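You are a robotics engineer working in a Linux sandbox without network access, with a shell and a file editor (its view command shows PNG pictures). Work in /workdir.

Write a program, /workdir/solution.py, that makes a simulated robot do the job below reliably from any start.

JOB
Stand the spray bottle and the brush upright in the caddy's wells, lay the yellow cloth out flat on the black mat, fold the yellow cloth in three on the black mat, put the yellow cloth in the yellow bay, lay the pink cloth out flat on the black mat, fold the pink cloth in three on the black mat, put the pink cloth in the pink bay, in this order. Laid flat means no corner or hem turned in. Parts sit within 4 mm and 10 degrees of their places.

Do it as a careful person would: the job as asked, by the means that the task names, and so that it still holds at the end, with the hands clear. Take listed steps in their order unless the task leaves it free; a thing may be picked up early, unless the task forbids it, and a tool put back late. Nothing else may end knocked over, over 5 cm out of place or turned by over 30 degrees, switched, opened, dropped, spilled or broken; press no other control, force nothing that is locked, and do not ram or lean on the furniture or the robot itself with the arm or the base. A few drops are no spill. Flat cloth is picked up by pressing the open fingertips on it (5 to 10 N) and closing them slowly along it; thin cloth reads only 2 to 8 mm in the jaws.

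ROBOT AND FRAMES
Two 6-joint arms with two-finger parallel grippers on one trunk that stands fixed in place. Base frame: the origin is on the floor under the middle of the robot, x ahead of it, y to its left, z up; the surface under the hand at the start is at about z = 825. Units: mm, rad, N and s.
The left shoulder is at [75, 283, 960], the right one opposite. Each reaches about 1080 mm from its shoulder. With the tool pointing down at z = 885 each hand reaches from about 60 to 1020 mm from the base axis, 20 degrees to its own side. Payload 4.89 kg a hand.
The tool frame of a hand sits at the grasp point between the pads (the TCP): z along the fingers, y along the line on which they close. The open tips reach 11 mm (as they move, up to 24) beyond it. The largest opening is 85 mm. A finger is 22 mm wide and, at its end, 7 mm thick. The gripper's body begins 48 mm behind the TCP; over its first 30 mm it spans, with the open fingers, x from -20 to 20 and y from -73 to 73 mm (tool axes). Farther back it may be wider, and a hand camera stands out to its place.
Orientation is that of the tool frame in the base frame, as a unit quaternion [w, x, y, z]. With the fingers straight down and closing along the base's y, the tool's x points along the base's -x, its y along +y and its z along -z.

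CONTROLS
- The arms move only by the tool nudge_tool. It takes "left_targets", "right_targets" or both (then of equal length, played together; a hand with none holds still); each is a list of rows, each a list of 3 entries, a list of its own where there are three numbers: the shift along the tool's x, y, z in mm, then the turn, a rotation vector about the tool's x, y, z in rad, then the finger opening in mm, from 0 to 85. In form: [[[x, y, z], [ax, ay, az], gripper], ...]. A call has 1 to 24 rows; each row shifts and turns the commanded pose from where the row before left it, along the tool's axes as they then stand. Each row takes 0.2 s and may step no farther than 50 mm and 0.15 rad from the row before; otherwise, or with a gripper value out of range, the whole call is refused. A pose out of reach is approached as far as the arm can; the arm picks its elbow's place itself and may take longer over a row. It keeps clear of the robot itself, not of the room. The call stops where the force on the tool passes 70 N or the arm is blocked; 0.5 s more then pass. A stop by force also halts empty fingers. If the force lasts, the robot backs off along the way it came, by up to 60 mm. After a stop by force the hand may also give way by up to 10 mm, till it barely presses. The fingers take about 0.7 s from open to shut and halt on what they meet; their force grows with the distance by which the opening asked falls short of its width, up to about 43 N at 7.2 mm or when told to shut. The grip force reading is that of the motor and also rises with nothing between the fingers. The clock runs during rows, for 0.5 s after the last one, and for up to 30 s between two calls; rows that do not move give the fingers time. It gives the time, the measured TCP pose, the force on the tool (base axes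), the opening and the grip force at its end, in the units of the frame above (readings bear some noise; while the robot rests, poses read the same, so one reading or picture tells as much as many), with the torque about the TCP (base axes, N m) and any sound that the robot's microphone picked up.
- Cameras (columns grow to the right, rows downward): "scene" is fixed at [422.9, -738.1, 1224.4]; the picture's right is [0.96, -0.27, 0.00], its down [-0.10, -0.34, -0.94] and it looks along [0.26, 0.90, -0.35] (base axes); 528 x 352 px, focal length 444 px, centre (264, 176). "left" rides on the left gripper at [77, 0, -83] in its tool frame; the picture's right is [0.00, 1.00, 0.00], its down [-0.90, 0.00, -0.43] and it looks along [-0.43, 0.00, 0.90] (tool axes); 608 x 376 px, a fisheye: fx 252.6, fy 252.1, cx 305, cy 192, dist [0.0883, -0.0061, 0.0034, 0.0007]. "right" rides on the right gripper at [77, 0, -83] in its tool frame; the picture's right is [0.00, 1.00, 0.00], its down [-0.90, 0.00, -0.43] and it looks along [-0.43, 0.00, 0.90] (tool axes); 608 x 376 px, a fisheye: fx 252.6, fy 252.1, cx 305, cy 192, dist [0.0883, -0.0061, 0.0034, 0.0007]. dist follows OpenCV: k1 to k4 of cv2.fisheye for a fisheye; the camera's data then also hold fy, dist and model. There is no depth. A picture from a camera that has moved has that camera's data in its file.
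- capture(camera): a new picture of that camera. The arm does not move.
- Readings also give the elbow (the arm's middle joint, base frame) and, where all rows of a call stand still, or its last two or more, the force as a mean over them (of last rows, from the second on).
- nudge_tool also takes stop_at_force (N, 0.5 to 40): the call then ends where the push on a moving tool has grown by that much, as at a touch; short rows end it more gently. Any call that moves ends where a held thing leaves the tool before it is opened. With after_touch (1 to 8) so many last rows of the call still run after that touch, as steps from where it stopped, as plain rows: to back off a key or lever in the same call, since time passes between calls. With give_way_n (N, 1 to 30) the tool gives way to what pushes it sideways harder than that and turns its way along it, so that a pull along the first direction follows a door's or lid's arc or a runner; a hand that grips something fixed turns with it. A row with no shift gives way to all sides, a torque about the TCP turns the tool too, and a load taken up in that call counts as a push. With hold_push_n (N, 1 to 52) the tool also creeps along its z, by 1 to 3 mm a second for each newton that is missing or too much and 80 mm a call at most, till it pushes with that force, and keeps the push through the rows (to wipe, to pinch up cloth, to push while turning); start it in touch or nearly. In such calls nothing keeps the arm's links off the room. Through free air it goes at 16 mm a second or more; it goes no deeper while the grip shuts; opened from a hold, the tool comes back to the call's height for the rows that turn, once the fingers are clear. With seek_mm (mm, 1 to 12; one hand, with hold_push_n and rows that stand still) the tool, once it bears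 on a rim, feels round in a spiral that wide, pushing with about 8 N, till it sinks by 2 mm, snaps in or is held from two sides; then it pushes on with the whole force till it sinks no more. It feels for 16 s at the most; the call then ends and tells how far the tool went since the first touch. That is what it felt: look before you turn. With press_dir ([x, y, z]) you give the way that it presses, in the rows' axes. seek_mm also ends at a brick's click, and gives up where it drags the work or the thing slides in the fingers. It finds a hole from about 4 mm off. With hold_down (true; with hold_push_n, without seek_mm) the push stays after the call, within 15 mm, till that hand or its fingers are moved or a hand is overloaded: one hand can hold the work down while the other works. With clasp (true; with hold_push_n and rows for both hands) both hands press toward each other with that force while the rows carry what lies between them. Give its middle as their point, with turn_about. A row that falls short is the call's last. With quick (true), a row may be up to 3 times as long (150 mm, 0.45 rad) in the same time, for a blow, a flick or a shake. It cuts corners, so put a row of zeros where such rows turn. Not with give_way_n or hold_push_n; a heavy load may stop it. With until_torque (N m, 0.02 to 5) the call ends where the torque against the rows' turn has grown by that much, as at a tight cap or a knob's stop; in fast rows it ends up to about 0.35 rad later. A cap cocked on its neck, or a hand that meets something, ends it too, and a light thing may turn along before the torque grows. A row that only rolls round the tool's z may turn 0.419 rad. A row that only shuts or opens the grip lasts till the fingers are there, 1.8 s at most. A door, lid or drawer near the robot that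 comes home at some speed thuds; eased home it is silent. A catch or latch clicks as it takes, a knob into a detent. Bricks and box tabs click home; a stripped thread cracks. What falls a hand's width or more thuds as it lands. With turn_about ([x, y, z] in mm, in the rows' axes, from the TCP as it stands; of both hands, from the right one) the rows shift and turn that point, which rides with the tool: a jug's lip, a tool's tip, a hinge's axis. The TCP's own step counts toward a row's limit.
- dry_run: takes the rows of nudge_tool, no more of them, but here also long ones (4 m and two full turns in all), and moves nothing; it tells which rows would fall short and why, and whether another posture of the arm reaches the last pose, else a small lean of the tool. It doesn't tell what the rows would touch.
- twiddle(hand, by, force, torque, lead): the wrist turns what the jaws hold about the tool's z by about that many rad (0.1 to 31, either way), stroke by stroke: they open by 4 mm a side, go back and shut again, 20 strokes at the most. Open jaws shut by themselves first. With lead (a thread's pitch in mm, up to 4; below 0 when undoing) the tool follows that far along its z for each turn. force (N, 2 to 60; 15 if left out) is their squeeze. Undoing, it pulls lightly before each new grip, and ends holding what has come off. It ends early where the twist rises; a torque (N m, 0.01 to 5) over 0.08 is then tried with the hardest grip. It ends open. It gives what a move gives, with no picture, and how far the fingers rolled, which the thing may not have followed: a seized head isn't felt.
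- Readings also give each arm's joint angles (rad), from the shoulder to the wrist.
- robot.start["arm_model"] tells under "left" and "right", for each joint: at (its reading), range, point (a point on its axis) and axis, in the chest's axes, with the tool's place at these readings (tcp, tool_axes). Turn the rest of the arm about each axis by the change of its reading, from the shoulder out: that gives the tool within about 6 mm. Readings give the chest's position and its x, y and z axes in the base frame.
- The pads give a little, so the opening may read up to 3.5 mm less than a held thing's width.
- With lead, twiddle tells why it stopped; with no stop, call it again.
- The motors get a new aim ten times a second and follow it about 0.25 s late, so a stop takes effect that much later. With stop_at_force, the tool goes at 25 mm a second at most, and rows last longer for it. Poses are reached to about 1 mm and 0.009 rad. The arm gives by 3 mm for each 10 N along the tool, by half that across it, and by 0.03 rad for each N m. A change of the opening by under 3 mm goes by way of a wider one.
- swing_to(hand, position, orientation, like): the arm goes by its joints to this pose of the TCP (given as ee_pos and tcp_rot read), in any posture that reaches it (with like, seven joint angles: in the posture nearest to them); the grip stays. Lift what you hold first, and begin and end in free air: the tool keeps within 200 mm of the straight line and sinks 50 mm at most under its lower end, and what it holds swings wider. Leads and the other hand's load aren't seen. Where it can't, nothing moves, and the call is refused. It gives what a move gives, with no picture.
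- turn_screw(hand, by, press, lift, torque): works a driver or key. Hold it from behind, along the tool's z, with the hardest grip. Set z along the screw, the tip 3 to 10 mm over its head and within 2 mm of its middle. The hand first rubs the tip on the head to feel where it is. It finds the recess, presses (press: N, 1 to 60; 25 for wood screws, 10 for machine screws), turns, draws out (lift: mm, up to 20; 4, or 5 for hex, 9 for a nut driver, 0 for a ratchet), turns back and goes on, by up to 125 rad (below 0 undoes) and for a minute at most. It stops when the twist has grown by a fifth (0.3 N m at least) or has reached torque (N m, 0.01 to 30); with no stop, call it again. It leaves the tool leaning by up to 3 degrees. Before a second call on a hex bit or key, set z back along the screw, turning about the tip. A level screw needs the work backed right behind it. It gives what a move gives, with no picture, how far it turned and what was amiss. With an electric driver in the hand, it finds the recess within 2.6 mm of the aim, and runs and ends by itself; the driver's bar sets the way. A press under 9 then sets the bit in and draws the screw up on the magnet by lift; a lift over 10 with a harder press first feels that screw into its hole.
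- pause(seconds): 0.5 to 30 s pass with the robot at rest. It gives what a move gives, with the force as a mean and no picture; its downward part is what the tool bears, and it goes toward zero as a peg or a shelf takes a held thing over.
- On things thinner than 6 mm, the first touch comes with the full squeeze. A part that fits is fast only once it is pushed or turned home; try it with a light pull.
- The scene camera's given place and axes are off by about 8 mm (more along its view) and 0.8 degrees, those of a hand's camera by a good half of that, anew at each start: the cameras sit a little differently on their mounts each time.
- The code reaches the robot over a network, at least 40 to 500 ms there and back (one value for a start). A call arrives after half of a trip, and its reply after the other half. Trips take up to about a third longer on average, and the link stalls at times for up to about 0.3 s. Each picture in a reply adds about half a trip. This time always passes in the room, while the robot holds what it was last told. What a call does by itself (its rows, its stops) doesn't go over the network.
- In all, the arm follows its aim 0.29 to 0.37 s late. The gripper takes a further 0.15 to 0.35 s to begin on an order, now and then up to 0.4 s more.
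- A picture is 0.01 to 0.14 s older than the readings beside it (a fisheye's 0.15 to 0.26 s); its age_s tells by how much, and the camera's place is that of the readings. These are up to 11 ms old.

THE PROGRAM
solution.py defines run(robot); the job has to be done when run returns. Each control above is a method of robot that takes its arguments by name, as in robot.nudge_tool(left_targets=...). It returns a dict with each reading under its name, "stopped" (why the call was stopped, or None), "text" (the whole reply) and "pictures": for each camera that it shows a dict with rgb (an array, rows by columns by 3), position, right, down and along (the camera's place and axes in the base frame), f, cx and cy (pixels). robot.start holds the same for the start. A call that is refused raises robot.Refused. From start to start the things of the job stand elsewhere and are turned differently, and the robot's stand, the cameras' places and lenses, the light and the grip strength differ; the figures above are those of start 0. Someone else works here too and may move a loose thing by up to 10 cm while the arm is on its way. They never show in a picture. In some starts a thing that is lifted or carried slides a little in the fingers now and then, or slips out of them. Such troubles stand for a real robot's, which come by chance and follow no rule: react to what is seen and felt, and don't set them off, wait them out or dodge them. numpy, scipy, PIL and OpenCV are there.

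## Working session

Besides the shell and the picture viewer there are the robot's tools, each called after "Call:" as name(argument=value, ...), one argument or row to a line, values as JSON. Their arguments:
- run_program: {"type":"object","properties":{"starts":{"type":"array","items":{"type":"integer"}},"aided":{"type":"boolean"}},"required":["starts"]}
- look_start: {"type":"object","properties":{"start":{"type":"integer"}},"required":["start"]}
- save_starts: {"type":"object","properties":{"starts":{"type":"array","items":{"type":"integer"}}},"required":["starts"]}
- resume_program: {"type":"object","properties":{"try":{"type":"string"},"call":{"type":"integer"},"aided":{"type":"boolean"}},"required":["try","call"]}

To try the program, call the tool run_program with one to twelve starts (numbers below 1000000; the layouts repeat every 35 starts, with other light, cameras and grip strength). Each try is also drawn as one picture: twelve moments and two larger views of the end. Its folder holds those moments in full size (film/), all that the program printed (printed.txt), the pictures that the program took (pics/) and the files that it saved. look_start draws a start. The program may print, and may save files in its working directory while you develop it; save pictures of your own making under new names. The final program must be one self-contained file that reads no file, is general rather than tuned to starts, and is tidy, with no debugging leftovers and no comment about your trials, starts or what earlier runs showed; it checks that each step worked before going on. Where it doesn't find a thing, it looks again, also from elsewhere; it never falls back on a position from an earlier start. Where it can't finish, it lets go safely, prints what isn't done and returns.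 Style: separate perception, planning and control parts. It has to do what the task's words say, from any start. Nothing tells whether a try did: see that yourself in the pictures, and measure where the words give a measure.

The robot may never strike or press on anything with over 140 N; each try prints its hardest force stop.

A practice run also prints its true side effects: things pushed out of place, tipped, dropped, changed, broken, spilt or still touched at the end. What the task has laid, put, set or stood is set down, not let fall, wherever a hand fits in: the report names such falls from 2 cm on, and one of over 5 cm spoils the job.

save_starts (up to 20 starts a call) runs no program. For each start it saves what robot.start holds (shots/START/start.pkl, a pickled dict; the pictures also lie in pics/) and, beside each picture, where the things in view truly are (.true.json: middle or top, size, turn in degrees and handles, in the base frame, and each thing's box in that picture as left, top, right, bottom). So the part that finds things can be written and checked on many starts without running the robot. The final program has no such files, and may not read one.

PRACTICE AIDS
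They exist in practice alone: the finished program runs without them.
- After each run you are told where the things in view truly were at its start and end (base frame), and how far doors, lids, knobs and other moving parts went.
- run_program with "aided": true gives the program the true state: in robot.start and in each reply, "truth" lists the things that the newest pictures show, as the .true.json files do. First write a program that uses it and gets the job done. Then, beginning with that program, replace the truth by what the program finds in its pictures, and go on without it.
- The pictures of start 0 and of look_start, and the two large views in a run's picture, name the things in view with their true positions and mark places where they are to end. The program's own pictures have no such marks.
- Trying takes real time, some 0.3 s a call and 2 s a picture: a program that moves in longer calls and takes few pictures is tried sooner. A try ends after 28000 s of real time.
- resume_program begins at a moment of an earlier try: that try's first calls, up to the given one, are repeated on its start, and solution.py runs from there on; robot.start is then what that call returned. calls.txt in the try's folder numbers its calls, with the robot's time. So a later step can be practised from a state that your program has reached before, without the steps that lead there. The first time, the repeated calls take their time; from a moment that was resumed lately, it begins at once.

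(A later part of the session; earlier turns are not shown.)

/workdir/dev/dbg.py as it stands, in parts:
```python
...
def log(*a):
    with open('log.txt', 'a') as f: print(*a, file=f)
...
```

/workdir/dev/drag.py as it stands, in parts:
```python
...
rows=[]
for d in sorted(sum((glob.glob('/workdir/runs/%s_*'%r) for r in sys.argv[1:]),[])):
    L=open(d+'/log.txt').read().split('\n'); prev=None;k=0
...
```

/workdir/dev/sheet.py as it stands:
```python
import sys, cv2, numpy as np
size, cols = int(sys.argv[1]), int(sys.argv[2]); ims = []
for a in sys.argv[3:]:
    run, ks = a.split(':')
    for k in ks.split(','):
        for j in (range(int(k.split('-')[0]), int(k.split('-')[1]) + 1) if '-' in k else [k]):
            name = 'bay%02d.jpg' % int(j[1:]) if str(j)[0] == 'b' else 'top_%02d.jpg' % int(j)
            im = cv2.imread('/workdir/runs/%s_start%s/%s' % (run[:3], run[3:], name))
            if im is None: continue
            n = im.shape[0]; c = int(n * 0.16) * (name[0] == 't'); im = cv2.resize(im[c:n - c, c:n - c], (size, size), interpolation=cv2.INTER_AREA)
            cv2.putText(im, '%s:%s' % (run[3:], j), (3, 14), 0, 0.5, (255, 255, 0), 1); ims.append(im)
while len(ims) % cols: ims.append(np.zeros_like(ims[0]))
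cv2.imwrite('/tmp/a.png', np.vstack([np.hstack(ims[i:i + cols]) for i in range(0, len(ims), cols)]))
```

View /tmp/a.png

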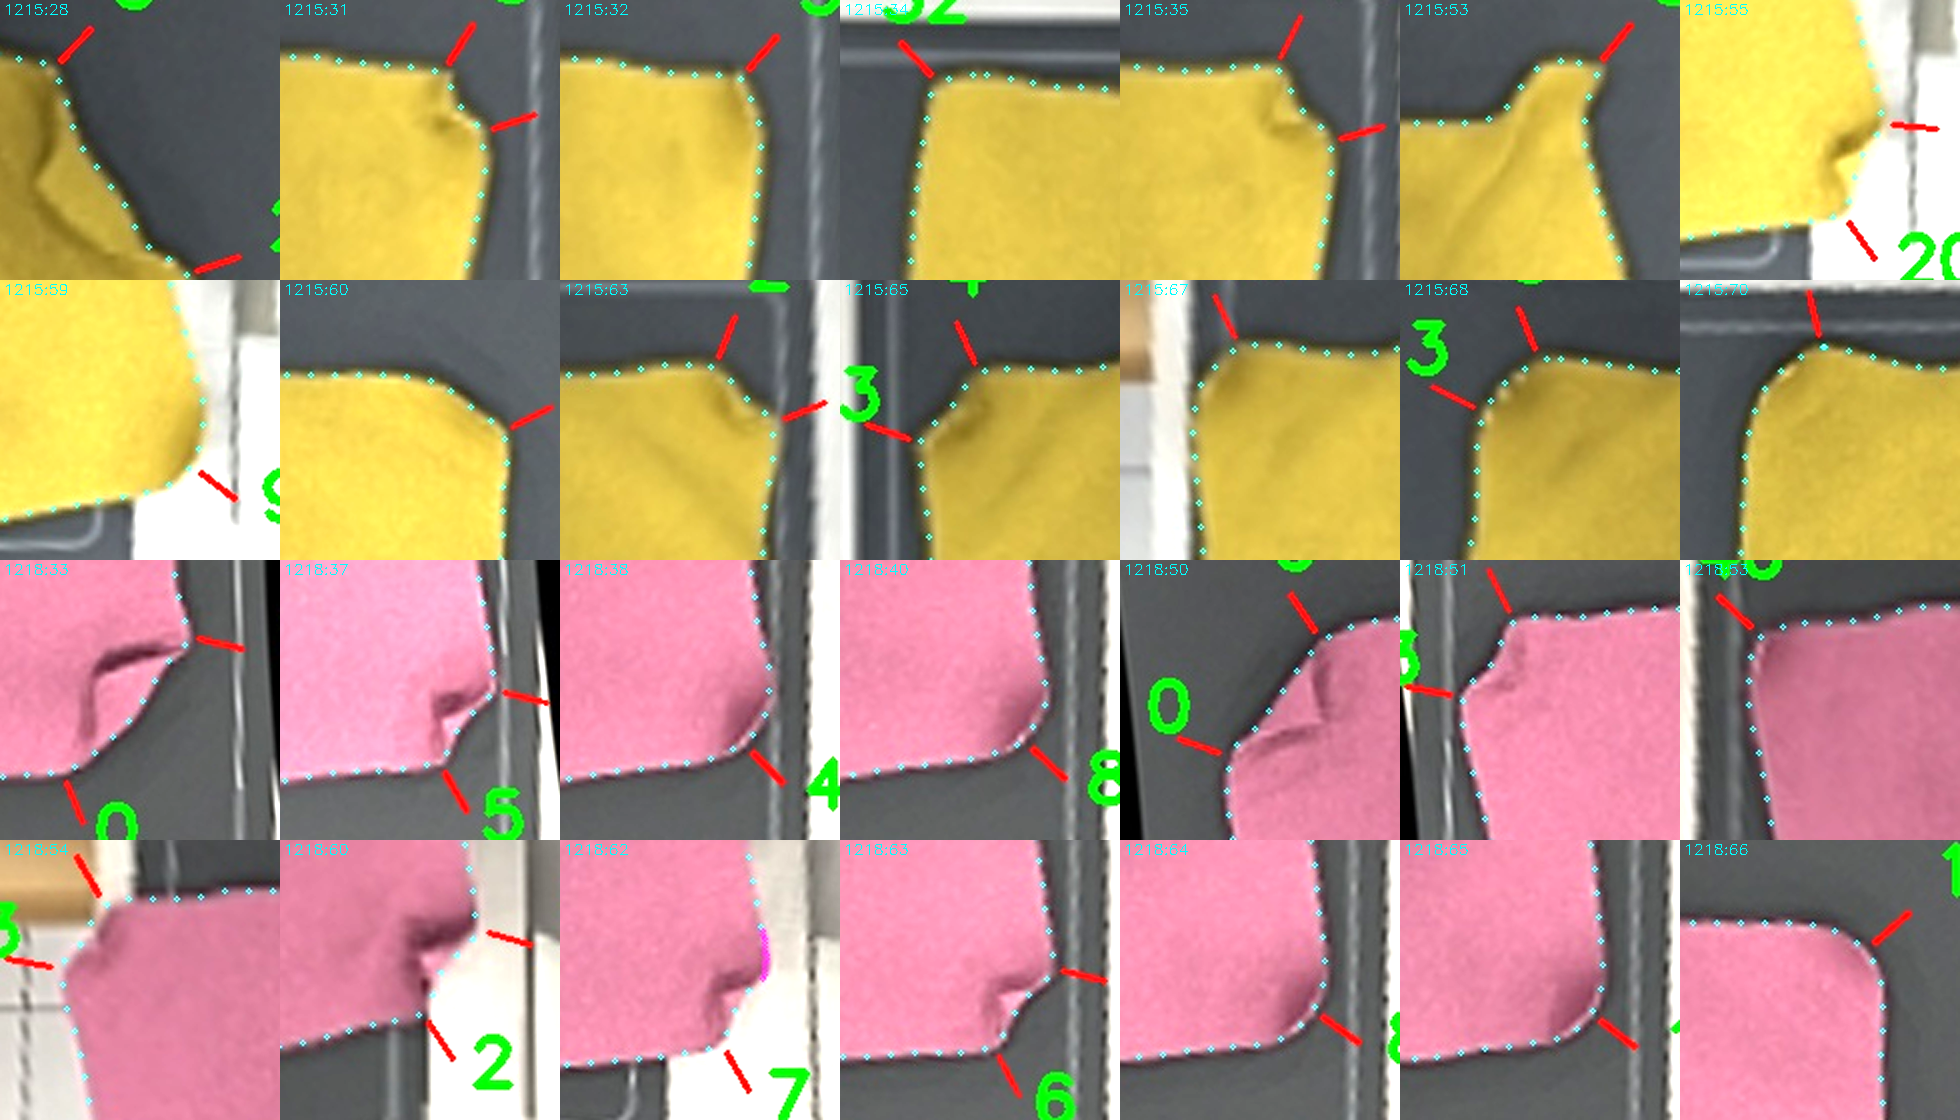

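```bash
cd /workdir; python3 dev/sheet.py 250 8 0251224:49-52,55-57,59,60,62,64-67,69,29-32,35,38,39,41,42; grep -c LAYBACK runs/025_*/log.txt | tr '\n' ' '; grep -h "hoisted\|HANG" runs/025_*/log.txt | awk '/hoisted/{printf "%s %s ",$5,$7} /HANG/{print $2,$3,$4}' | tr '\n' ';'
```

```text
runs/025_start1215/log.txt:0 runs/025_start1216/log.txt:0 runs/025_start1217/log.txt:0 runs/025_start1218/log.txt:0 runs/025_start1219/log.txt:1 runs/025_start1220/log.txt:0 runs/025_start1221/log.txt:0 runs/025_start1222/log.txt:0 runs/025_start1223/log.txt:0 runs/025_start1224/log.txt:0 runs/025_start1225/log.txt:0 runs/025_start1226/log.txt:0 w7.2 w3.4 [-12. 4.] ;w6.4 w6.9 [-18. 10.] ;w3.3 w3.3 [-0. 10.] ;w5.0 w3.9 [-12. 6.] ;w3.9 w4.1 [14. 4.] ;w3.2 w4.5 [-0. 8.] ;w4.2 w4.0 [ 14. -14.];w4.4 w10.0 [10. 62.] ;w5.7 w4.2 [ 16. -14.];w3.3 w2.8 [12. 10.] ;w2.7 w2.8 [-6. 2.] ;w3.0 w2.4 [ 8. -2.];w2.9 w3.3 [-8. 24.] ;w2.8 w2.7 [ 4. -0.];w3.1 w3.5 [-8. 22.] ;w5.4 w7.3 [-2. 2.] ;w2.4 w3.2 [4. 8.] ;w10.8 w4.4 [-12. 8.] ;w3.3 w6.9 [-2. -2.] ;w5.1 w2.8 [-4. 6.] ;w3.3 w3.7 [ 4. -6.];w3.0 w7.6 [-2. -8.] ;w4.6 w4.5 [-20. -2.] ;
```

View /tmp/a.png

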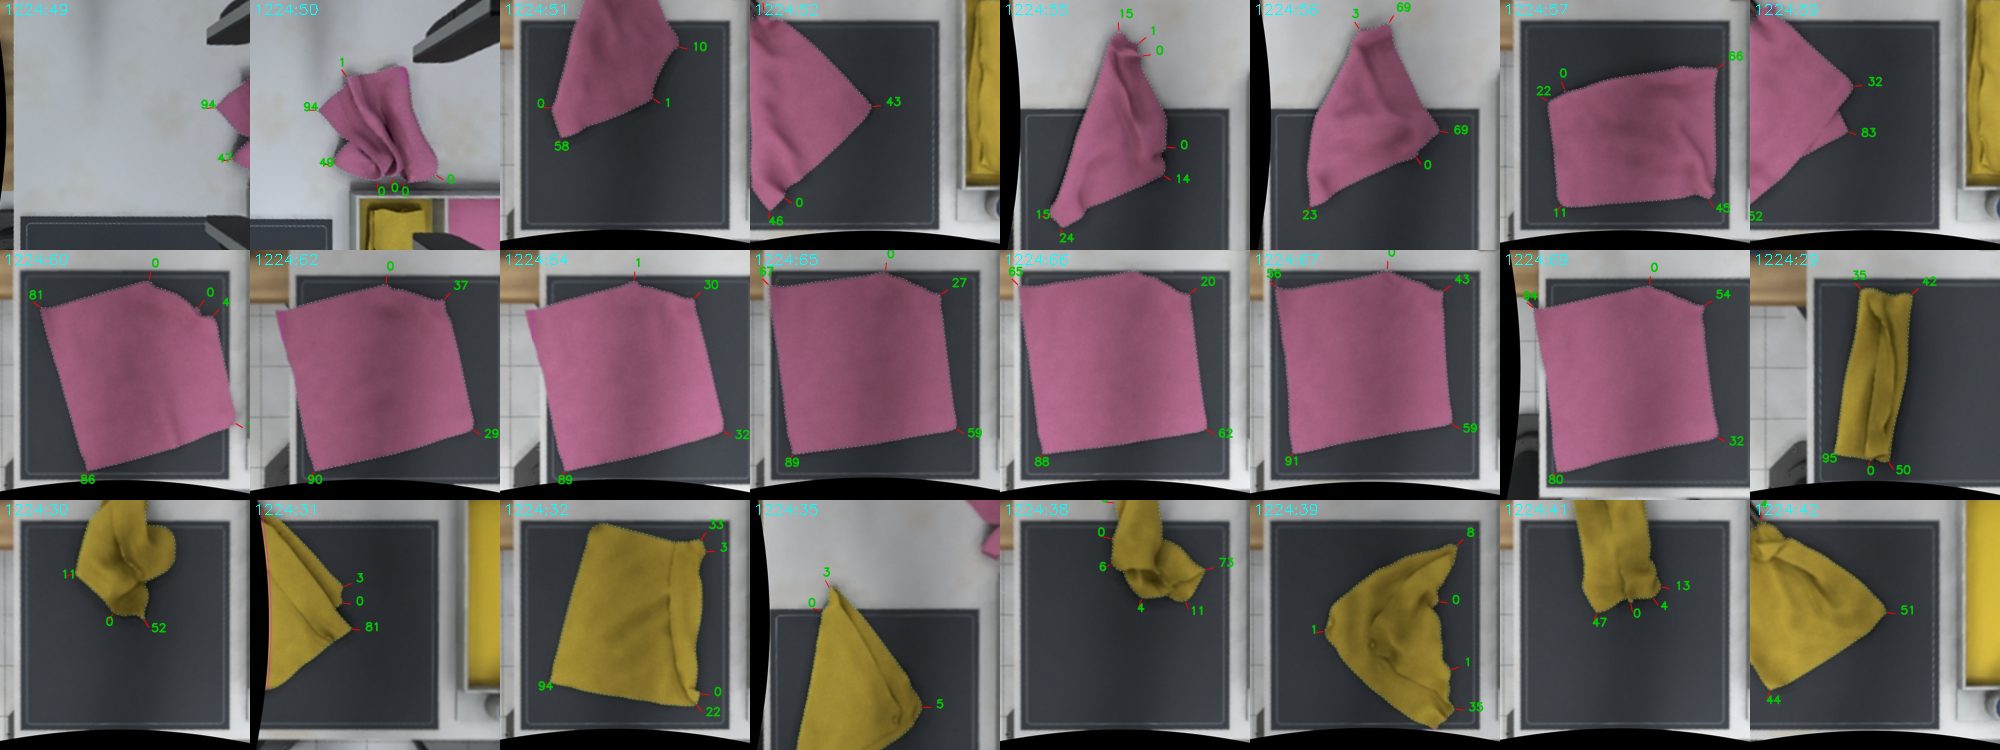

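```bash
cd /workdir; cat > dev/bayseq.py <<'E'
import glob,re,sys,cv2,numpy as np
ims=[]
for d in sorted(glob.glob('/workdir/runs/%s_*'%sys.argv[1])):
    fs=sorted(glob.glob(d+'/bay*.jpg')); k=0; last=''; done=False; w=0
    L=open(d+'/log.txt').read().split('\n')
    # bay pictures: one at CLOTH (first time), one before each scoop round, one per INBAY, one per fetch
    ev=[]; seen=set()
    for i,l in enumerate(L):
        if l.startswith('PASS'): break
        if l.startswith('CLOTH') and l not in seen: seen.add(l); ev.append(None)
        if l.startswith('FOLDED'): w=re.findall(r'\[ ?(\d+)\. +\d+\.\]',l)[-1]; nxt=True
        if l.startswith('STRIP') and nxt: ev.append(None); nxt=False
        if l.startswith('INBAY'): ev.append((l,w,L[i+1].startswith('NUDGE')))
        if l.startswith('FETCH [') : ev.append(None)
    for f,e in zip(fs,ev):
        if not e: continue
        im=cv2.imread(f); n=im.shape[0]; m=re.search(r'\[(.*?)\]\), np.float64\((.*?)\)',e[0])
        im=cv2.convertScaleAbs(im,alpha=1.25)
        if m:
            c=np.array(m[1].split(','),float); x,y=n/2+c[0]/.7,n/2-c[1]/.7; cv2.drawMarker(im,(int(x),int(y)),(255,0,0),0,16,2)
        cv2.drawMarker(im,(n//2,n//2),(0,0,0),1,8,1)
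        im=cv2.resize(im[20:-20,n//2-95:n//2+95],(133,312),interpolation=cv2.INTER_AREA)
        cv2.putText(im,'%s w%s%s'%(d[-4:],e[1],'>'*e[2]),(2,12),0,0.45,(255,0,0),1); ims.append(im)
while len(ims)%14: ims.append(ims[0]*0)
cv2.imwrite('/tmp/a.png',np.vstack([np.hstack(ims[i:i+14]) for i in range(0,len(ims),14)]))
E
python3 dev/bayseq.py 025
```

```text
(no output)
```

View /tmp/a.png

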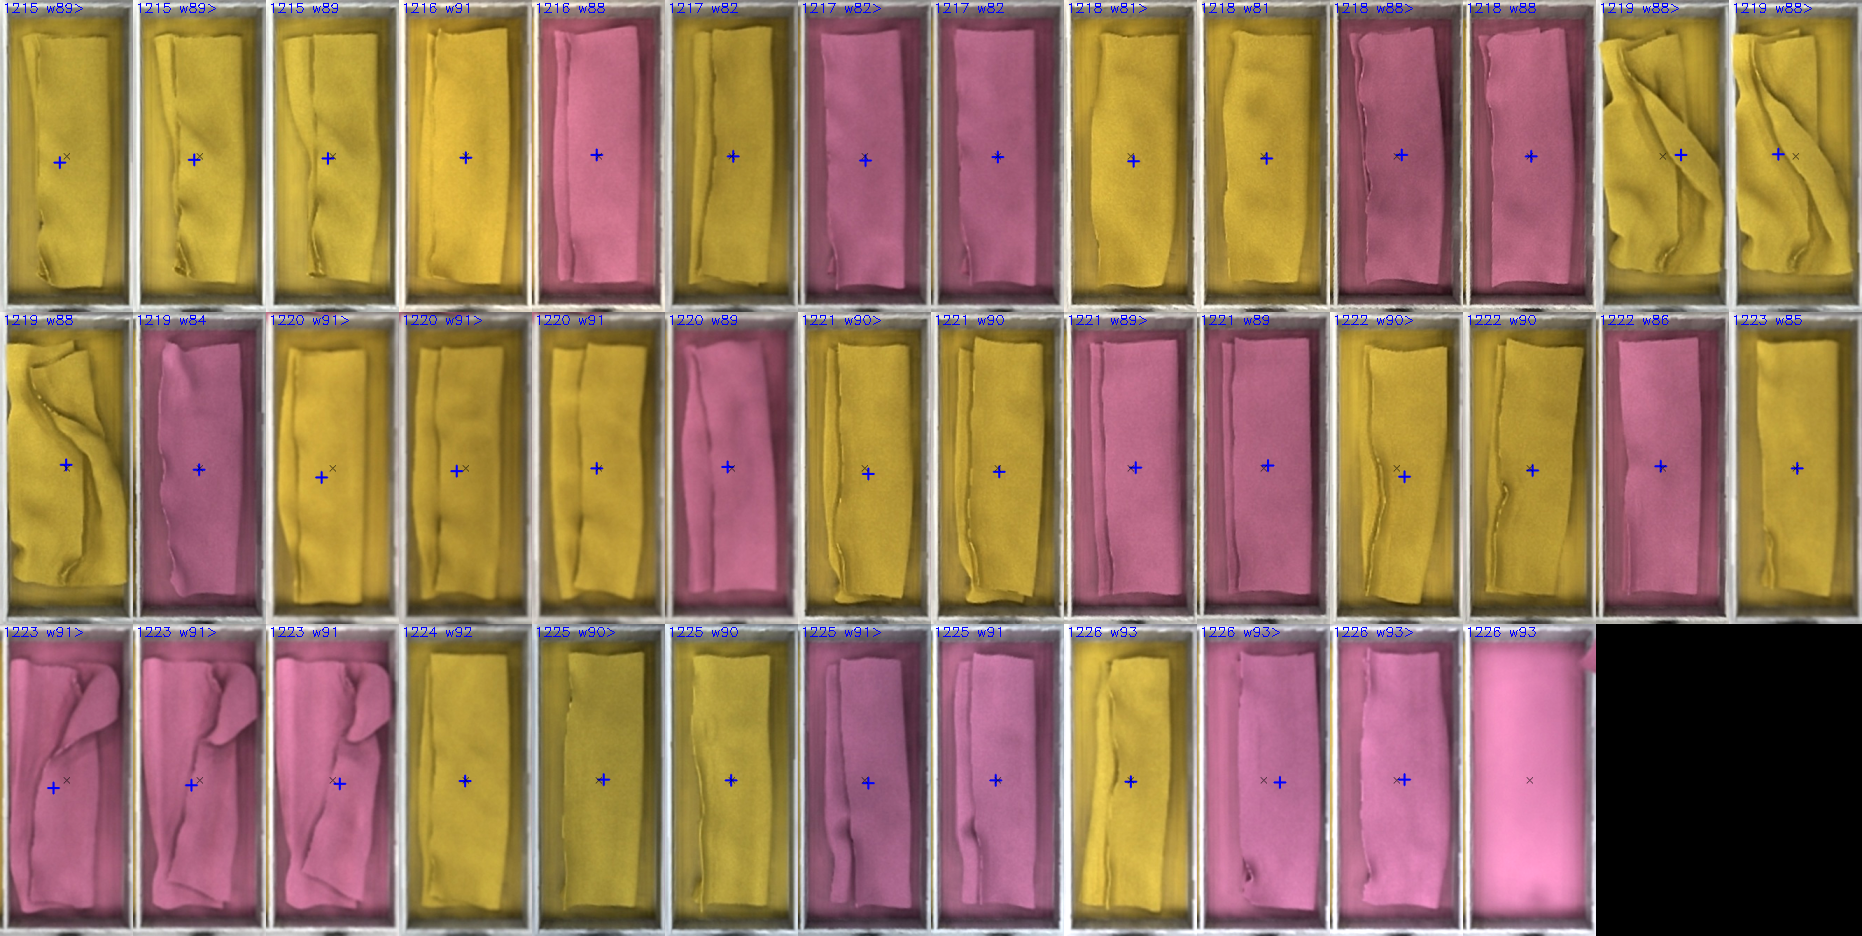

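```bash
cd /workdir && wc -l src/* && cat src/52_cloth_job.py
```

```text
   114 src/10_geometry.py
   169 src/20_camera.py
   283 src/21_cloth.py
   238 src/22_things.py
   112 src/30_arms.py
   128 src/31_holds.py
   260 src/32_grips.py
   113 src/40_control.py
    75 src/41_bench.py
   103 src/42_thing_hand.py
   283 src/43_cloth_hands.py
    68 src/50_scene.py
   169 src/51_things_job.py
   351 src/52_cloth_job.py
    41 src/60_run.py
  2507 total


# ----------------------------------------------------------------------------
# The job: one cloth from its heap to its bay
# ----------------------------------------------------------------------------

MOST_LAYS, MOST_HEMS, MOST_SPREADS, MOST_STROKES, MOST_ROUNDS = 18, 2, 4, 11, 4
SMALL_TUCK = 10.0               # a turned corner that casts no shadow is taken to lie beneath if it is no deeper
SEARCH_PLACES = ((0.0, 290.0), (200.0, 310.0), (0.0, 0.0), (100.0, 400.0))
HEM_OPENING, HEM_INSET, HEM_MARGIN = 32.0, 16.0, 18.0
FIRST_FLAP, STRIP_WIDTH, SECOND_BEND = 79.0, 86.0, 3.0      # the second fold draws its hinge in a little
WELL_SPREAD = 0.87              # share of its area that a cloth shows if smoothing is worth going on with
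SCOOP_OPENING, SCOOP_GAP, THREE_LAYERS = 39.0, 4.0, 2.3
SCOOP_PUSH = np.array([10.0, -1.0])                     # how the closing fingers shift the strip
SCOOPS = ((3.2, 28.0), (4.2, 40.0), (3.6, 20.0))        # the strip's thickness, and the fingers' distance from its ends
MOST_TRAILING, BAY_FLOOR, SLIP = 33.0, CADDY_FLOOR - MAT_THICKNESS, 3.5


class ClothJob:
    def __init__(self, scene, colour):
        self.scene, self.hands, self.mat, self.colour = scene, scene.hands, scene.mat, colour
        self.planner = Planner(scene.mat, scene.obstacles)
        self.work = ClothHands(scene.hands, self.planner)
        self.rng, self.last_seen, self.best_side = np.random.default_rng(VAR), None, np.zeros(2)
        self.empty_bay, self.put, self.snagged, self.flaw = None, False, False, None

    # Looking

    def _on_table(self, u, v):
        """Where cloth can lie outside the caddy, whose floors have the cloths' colours."""
        local = self.planner.obstacles.caddy.local(self.mat.world(np.stack([u, v], -1)))
        return (u > -175) & (np.abs(local[..., :2]) > CADDY_SIZE / 2 + 1).any(-1)

    def _look(self, centre, looks):
        """The cloth's outline in a picture from above a place."""
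        hand = RIGHT if centre[1] < 170 else LEFT
        centre = np.asarray(centre, float)
        goals = {hand: self.planner.view(hand, centre, looks if hand == RIGHT else (U,), self.hands.aim[hand].yaw)}
        if OTHER[hand] not in self.work.held:
            goals[OTHER[hand]] = self.work.parked(OTHER[hand])
        self.work.travel(goals)
        outline = find_cloth(self.hands.look(hand), self.mat, self.colour, self._on_table, centre)
        if outline: log('view', _n[0], 'area %.0f' % outline.area, 'hid %d' % outline.hidden.sum(), [(int(k.at[0]), int(k.at[1]), int(100 * k.trust)) for k in outline.corners if k.trust > 0.1])
        return outline

    def _search(self):
        for place in ([] if self.last_seen is None else [self.last_seen]) + list(SEARCH_PLACES):
            outline = self._look(place, (U, -U) if 80 < place[1] else (U, V, -U, -V))
            if outline is None:
                continue
            if outline.hidden.sum() > 10 or norm(outline.centre - place) > 110:
                long_way = np.argmax(np.ptp(outline.points, axis=0))
                outline = self._look(outline.centre, ((V, -V), (U, -U))[long_way]) or outline
            self.last_seen = outline.centre
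            return outline
        return None

    def survey(self):
        """The cloth's whole outline, looked for where it was last, then all over the table and in the caddy."""
        outline = self._search() or (self._fetch_from_caddy() and self._search())
        if not outline:
            raise Failed(f"the {self.colour} cloth was not found")
        return outline

    def _bay(self):
        caddy = self.scene.obstacles.caddy
        return Frame(caddy.world(BAYS[self.colour]), caddy.yaw)

    def _bay_picture(self):
        view = self.scene.measure_caddy(BAYS[self.colour] + 52 * U)
        DEBUG_bay(self, view)
        return BayPicture(view, self._bay())

    # Laying out

    def lay_flat(self):
        """Lays the cloth out, again and again, till it is seen to lie flat; gives its box.

        A small tuck that outlasts several lays is left in, and noted as a flaw.
        """
        vain, hems, spreads = 0, 0, 0
        for _ in range(MOST_LAYS):
            self.scene.mind_time()
            box = Box(self.survey())
            if box.spread():
                laid, box = box, self._smooth(box, spreads + 1 >= MOST_SPREADS)
                if max(laid.share(), box.share()) > WELL_SPREAD:
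                    vain, hems, spreads = 0, 0, spreads + 1
                self.best_side = -box.roughest_side()
            if box.flat() or (spreads >= MOST_SPREADS and box.nearly_flat()):
                self.flaw = None if box.flat() else "a corner or hem stayed turned in when it was laid out"
                return box
            lay = hems < MOST_HEMS and self.planner.hem(box.outline, self.best_side, self.rng)
            self._lay_anew(box.outline, lay, vain > 0)
            vain, hems, self.best_side = vain + 1, hems + 1 if lay else 0, np.zeros(2)
        raise Failed(f"the {self.colour} cloth would not lie flat")

    def _lay_anew(self, outline, lay, bold):
        """Lays the cloth out by both ends of a hem: those of a given lay, or else ends that are found one by one.

        If bold, a blunt end will do as the second.
        """
        work = self.work
        if lay:
            log('HEM', [(p.at.round(), round(p.trust, 2)) for p in lay.pinches.values()], lay.lane.drag, kinds(lay))
            self._take(lay.pinches)
        else:
            pinch = self.planner.single(outline, self.rng)
            if pinch is None:
                raise Failed(f"the {self.colour} cloth lies out of reach")
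            log('ONE', pinch.at.round(), round(pinch.trust, 2), np.degrees(norm(pinch.lean)).round())
            work.travel({RIGHT: work.parked(RIGHT)})
            self._take({LEFT: pinch})
        for offset in deg([0, 50, -50]):
            if list(work.held) != [LEFT]:
                break
            work.travel({RIGHT: work.parked(RIGHT)})
            self.last_seen = np.array([0.0, 130.0])
            if not work.trail_out(self.planner.trail_turn(work.grip(LEFT), offset)[0]) or work.held[LEFT].trust < 0.45:
                break
            lay = self._take_second((0.0, 0.0), (V,), True, SURE)
            if lay and lay.lane is DIAGONAL_LANE:
                work.lay_out(lay)
                work.let_go([h for h in work.held if h == RIGHT])
                lay = LEFT in work.held and self._take_second((60.0, 0.0), (U, V), False, 0.0 if bold or offset else SURE)
        if len(work.held) == 2:
            work.lay_out(lay)
            self.last_seen = np.zeros(2)
        work.set_down()

    def _take(self, pinches):
        """Pinches corners; a hand that comes up empty looks again and tries once more."""
        if self.work.pinch(pinches):
            return
        for hand in [h for h in pinches if h not in self.work.held]:
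            old = pinches[hand]
            self.hands.move({hand: self.planner.pose(old, 70.0)._replace(grip=OPEN)})
            outline = find_cloth(self.hands.look(hand), self.mat, self.colour, self._on_table, old.at, 110)
            near = [c for c in (outline.corners if outline else []) if norm(c.at - old.at) < 50]
            corner = max(near, key=lambda c: c.trust, default=None)
            options = self.planner.corner_pinches(hand, corner, len(pinches) == 1) if corner else []
            options = [p for p in options if abs(p.yaw - old.yaw) < 0.5]
            log('RETRY', hand, corner and round(corner.trust, 2), len(options))
            if options:
                self.work.pinch({hand: old._replace(at=options[0].at + 3 * old.inward)})

    def _take_second(self, place, looks, may_be_opposite, least_trust):
        """Takes another corner with the right hand while the left holds one; gives the lay for the two."""
        outline = self._look(place, looks)
        lay = outline and self.planner.second(outline, self.work.grip(LEFT), may_be_opposite, least_trust)
        if lay:
            log('DIAG' if lay.lane is DIAGONAL_LANE else 'SECOND', lay.pinches[RIGHT].at.round(), round(lay.pinches[RIGHT].trust, 2), 'd', round(norm(lay.pinches[RIGHT].at - lay.pinches[LEFT].at)), lay.lane.drag, kinds(lay), np.degrees(norm(lay.pinches[LEFT].lean)).round())
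            self.hands.move({LEFT: Pose(lean=lay.pinches[LEFT].lean)})
            self._take({RIGHT: lay.pinches[RIGHT]})
        return lay if RIGHT in self.work.held else None

    def _smooth(self, box, last):
        """Rolls out the turned corners of a spread cloth and draws it square on the mat; gives its box after that.

        The last time, it goes on round a corner that stays turned in.
        """
        rolled, draws, roughness, most_shown = [], 0, [], 0.0
        for stroke in range(MOST_STROKES):
            DEBUG_box(self, box)
            roughness.append(box.roughness())
            most_shown = max(most_shown, box.share())
            stalled = stroke > 5 and min(roughness[-3:]) > min(roughness[:-3]) - 3
            blunt = [] if box.outline.hidden.any() else box.blunt_corners()
            tries = {s: 3 if box.creased_at(s) else 1 if box.missing(s) > SMALL_TUCK else 0 if last else 2 for s in blunt}
            hopeful = [s for s in blunt if rolled.count(s) < tries[s]]
            stuck = blunt and not hopeful and (not last or box.nearly_flat())
            drawing = draws < 2 and self.work.leading is not None and drawing_moves(box, self.work.leading)
            hopeless = not box.spread() or len(blunt) > 2 or (most_shown < WELL_SPREAD and not drawing)
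            if (box.flat() and (box.misfit() < 6 or stroke > 1)) or hopeless or stuck or stalled:
                break
            if drawing:
                log('DRAW', [(h[0], at.round(), d.round()) for h, (at, d) in drawing.items()])
                self.work.slide(drawing)
                draws += 1
            elif hopeful and (stroke or box.share() > 0.93):
                signs = min(hopeful, key=rolled.count)
                self._unroll(box, signs, rolled.count(signs))
                rolled.append(signs)
            else:
                moves = (stroke % 2 and stretching_moves(box)) or smoothing_moves(box)
                log('SLIDE', [(h[0], at.round(), d.round()) for h, (at, d) in moves.items()])
                self.work.slide(moves)
            self.last_seen = np.zeros(2)
            box = Box(self.survey())
        return box

    def _unroll(self, box, signs, tried):
        """Strokes a turned corner out, as one on top unless it seems to lie beneath and has not been tried.

        A flap on top that has stayed is combed out against a finger that pins the cloth.
        """
        on_top, inward = box.creased_at(signs) or box.missing(signs) > SMALL_TUCK, box.inward(signs)
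        behind = Corner(box.corner(signs) + (2 * max(box.missing(signs), 10) + 8) * inward, -inward, 0.0)
        pins = self.planner.pinches(RIGHT, behind, 0.0, COMB_OPENING) if on_top and tried else []
        log('COMB' if pins else 'UNROLL', signs, on_top)
        if pins:
            self.work.travel({LEFT: self.work.parked(LEFT)})
            self.work.comb({RIGHT: pins[0]}, 0.0, STROKE_PUSH if tried == 1 else PINCH_PUSH)
        else:
            self.work.slide(unrolling_moves(box, signs, on_top or tried > 0))

    # Folding

    def fold_in_three(self, box):
        """Folds both sides of the flat cloth over its middle; gives the strip's box, None if a fold went wrong."""
        work = self.work
        for side, floor, width, bend in ((-1, 2.0, CLOTH_SIDE - FIRST_FLAP, 0.0), (1, 4.0, STRIP_WIDTH, SECOND_BEND)):
            across = -side * box.axes[0]
            rims = {h: Corner(box.hem_point(0, side, SIDE[h] * (box.size[1] / 2 - HEM_MARGIN)), across, 1.0) for h in HANDS}
            pinches = self.planner.pair(rims, HEM_INSET, HEM_OPENING)
            if pinches and not work.pinch(pinches):
                work.pinch({h: p._replace(at=p.at + 6 * across) for h, p in pinches.items() if h not in work.held})
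            if len(work.held) < 2:
                work.undo_pinch(list(work.held))
                return None
            places = work.turn_over(box.point((side * (width + bend - box.size[0] / 2), 0)), across, floor)
            self.last_seen = box.point((-side * (box.size[0] - width) / 2, 0))
            self.best_side = across
            work.comb({h: pinch._replace(at=places[h] - 16 * across) for h, pinch in pinches.items()}, floor)
            box = Box(self.survey())
            DEBUG_folded(self, 'FOLDED', box)
            if not box.folded_to(width) or DEBUG_force(self, 'fold%d' % side):
                self._open_strip(box)
                return None
        return box

    def _open_strip(self, box):
        """Takes a badly folded strip by its top flap and lays it out again."""
        lay = box.size[0] < CLOTH_SIDE / 2 and self.planner.top_flap(box)
        log('OPEN', lay and lay.lane.drag)
        if lay and self.work.pinch(lay.pinches, floor=4.0):
            self.work.lay_out(lay)
            self.last_seen, self.best_side = np.zeros(2), -lay.lane.drag
        self.work.set_down()

    # Putting away

    def _scoop(self, box, thickness, margin):
        """Takes the strip's near edge with all its layers: the outer fingers start on the mat beside it."""
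        a, b = box.axes
        pinches = {}
        for hand in HANDS:
            rim = Corner(box.hem_point(0, -1, SIDE[hand] * (box.size[1] / 2 - margin)), a, 1.0)
            options = self.planner.pinches(hand, rim, SCOOP_OPENING / 2 - SCOOP_GAP + 14 * DEBUG_force(self, 'flap ' + hand), SCOOP_OPENING)
            if not options:
                return False
            pinches[hand] = min(options, key=lambda p: SIDE[hand] * direction(p.yaw - self.mat.yaw) @ b)
        log('STRIP')
        return self.work.pinch(pinches, thickness)

    def _hang_strip(self, box, bay):
        """Scoops the strip up till it hangs folded from both hands; gives their places on it, None if it came undone."""
        work = self.work
        for scoop in SCOOPS:
            last = scoop is SCOOPS[-1]
            if self._scoop(box, *scoop) and (min(map(self.hands.width, HANDS)) > THREE_LAYERS or last or DEBUG_force(self, 'weak')):
                places = {h: (work.where(h)[:2] - box.centre) @ box.axes.T - SIDE[h] * V - SCOOP_PUSH for h in HANDS}
                held = work.hoist_strip(bay, places, bay.yaw - self.mat.yaw - box.angle)
                trailing_by = self._trailing() if held else 0.0
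                if held and trailing_by < MOST_TRAILING * (1 + last):
                    return places
                log('LAYBACK')
                work.lay_back(trailing_by)
            work.undo_pinch(list(work.held), 4.0, 2.0)
            self.last_seen = box.centre
            box = Box(self.survey())
            DEBUG_folded(self, 'AGAIN', box)
            if not box.folded_to(STRIP_WIDTH, 15.0):
                break
        self._open_strip(box)
        return None

    def _trailing(self):
        """How far a flap of the lifted strip trails on the mat."""
        reach = [trailing(self.hands.look(h), self.mat, self.colour, HANGING_PLACE) for h in HANDS]
        log('HANG', np.round(reach), DEBUG_true(self, self.mat))
        return max(reach)

    def _centred(self, *tolerances):
        """Slides the strip to the middle of its bay, once for each tolerance that it is out of.

        False if it isn't seen to lie in the bay.
        """
        for allowed in (*tolerances, None):
            picture, bay = self._bay_picture(), self._bay()
            strip = picture.strip(self.empty_bay)
            within = strip is not None and picture.over_walls(self.colour) <= 15
            log('INBAY', strip and (strip.centre.round(1), round(np.degrees(strip.angle), 1)), within, DEBUG_true(self, bay))
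            if strip is None or allowed is None or (within and norm(strip.centre) < allowed and abs(strip.angle) < deg(7)):
                self.snagged = self.snagged and strip is None
                return within
            log('NUDGE')
            self.snagged = not self.work.shift_strip(Frame(bay.world(strip.centre), bay.yaw + strip.angle),
                                                     Frame(bay.world(-SLIP * unit(strip.centre)), bay.yaw))

    def _fetch_from_caddy(self):
        """Takes the cloth back to the mat from wherever it lies in or on the caddy. False if none was got."""
        places = self._bay_picture().likely_cloth(self.empty_bay, self.colour)
        inside = (np.abs(self._bay().local(places)[:, :2]) < BAY_SIZE / 2).all(1)
        tried = []
        for at in self.mat.local(np.r_[places[inside], places[~inside]])[:, :2]:
            if len(tried) < 4 and all(norm(at - other) > 50 for other in tried):
                options = [p for way in (V, U) for p in self.planner.pinches(RIGHT, Corner(at, way, 0.0), 0.0, 40.0)]
                if options:
                    tried.append(at)
                    log('FETCH', at.round())
                    if self.work.pinch({RIGHT: options[0]}, floor=BAY_FLOOR + 4.0):
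                        self.work.bring_back()
                        self.last_seen, self.best_side = np.zeros(2), np.zeros(2)
                        return True
        return False

    def put_away(self, box):
        """Carries the strip to its bay. True if it is seen to lie there; if not, it is taken back to the mat."""
        work = self.work
        self.empty_bay, bay = self._bay_picture(), self._bay()
        places = self._hang_strip(box, bay)
        if places is None:
            return False
        if not work.carry_strip(bay, places):
            work.bring_back()
            return False
        work.bed_strip(bay, places)
        if self._centred(4.0, 6.5):
            return True
        if not self.snagged:
            self._fetch_from_caddy()
        return False

    def do(self):
        """Lays the cloth out, folds it and puts it away, unless it is seen to lie in its bay as it was put."""
        self.work.held.clear()
        if self.put and self._centred(7.0):
            return self.flaw
        self.put, self.empty_bay = False, self.empty_bay or self._bay_picture()
        log('CLOTH', self.colour)
        for _ in range(MOST_ROUNDS):
            if self.snagged:
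                raise Failed(f"the {self.colour} cloth has caught on a finger")
            box = self.lay_flat(); say(self.hands, 'FLAT %s' % self.flaw)
            box = self.fold_in_three(box)
            self.put = bool(box) and self.put_away(box)
            if self.put:
                say(self.hands, 'DONE ' + self.colour)
                return self.flaw
        raise Failed(f"the {self.colour} cloth could not be folded and put in its bay")
```

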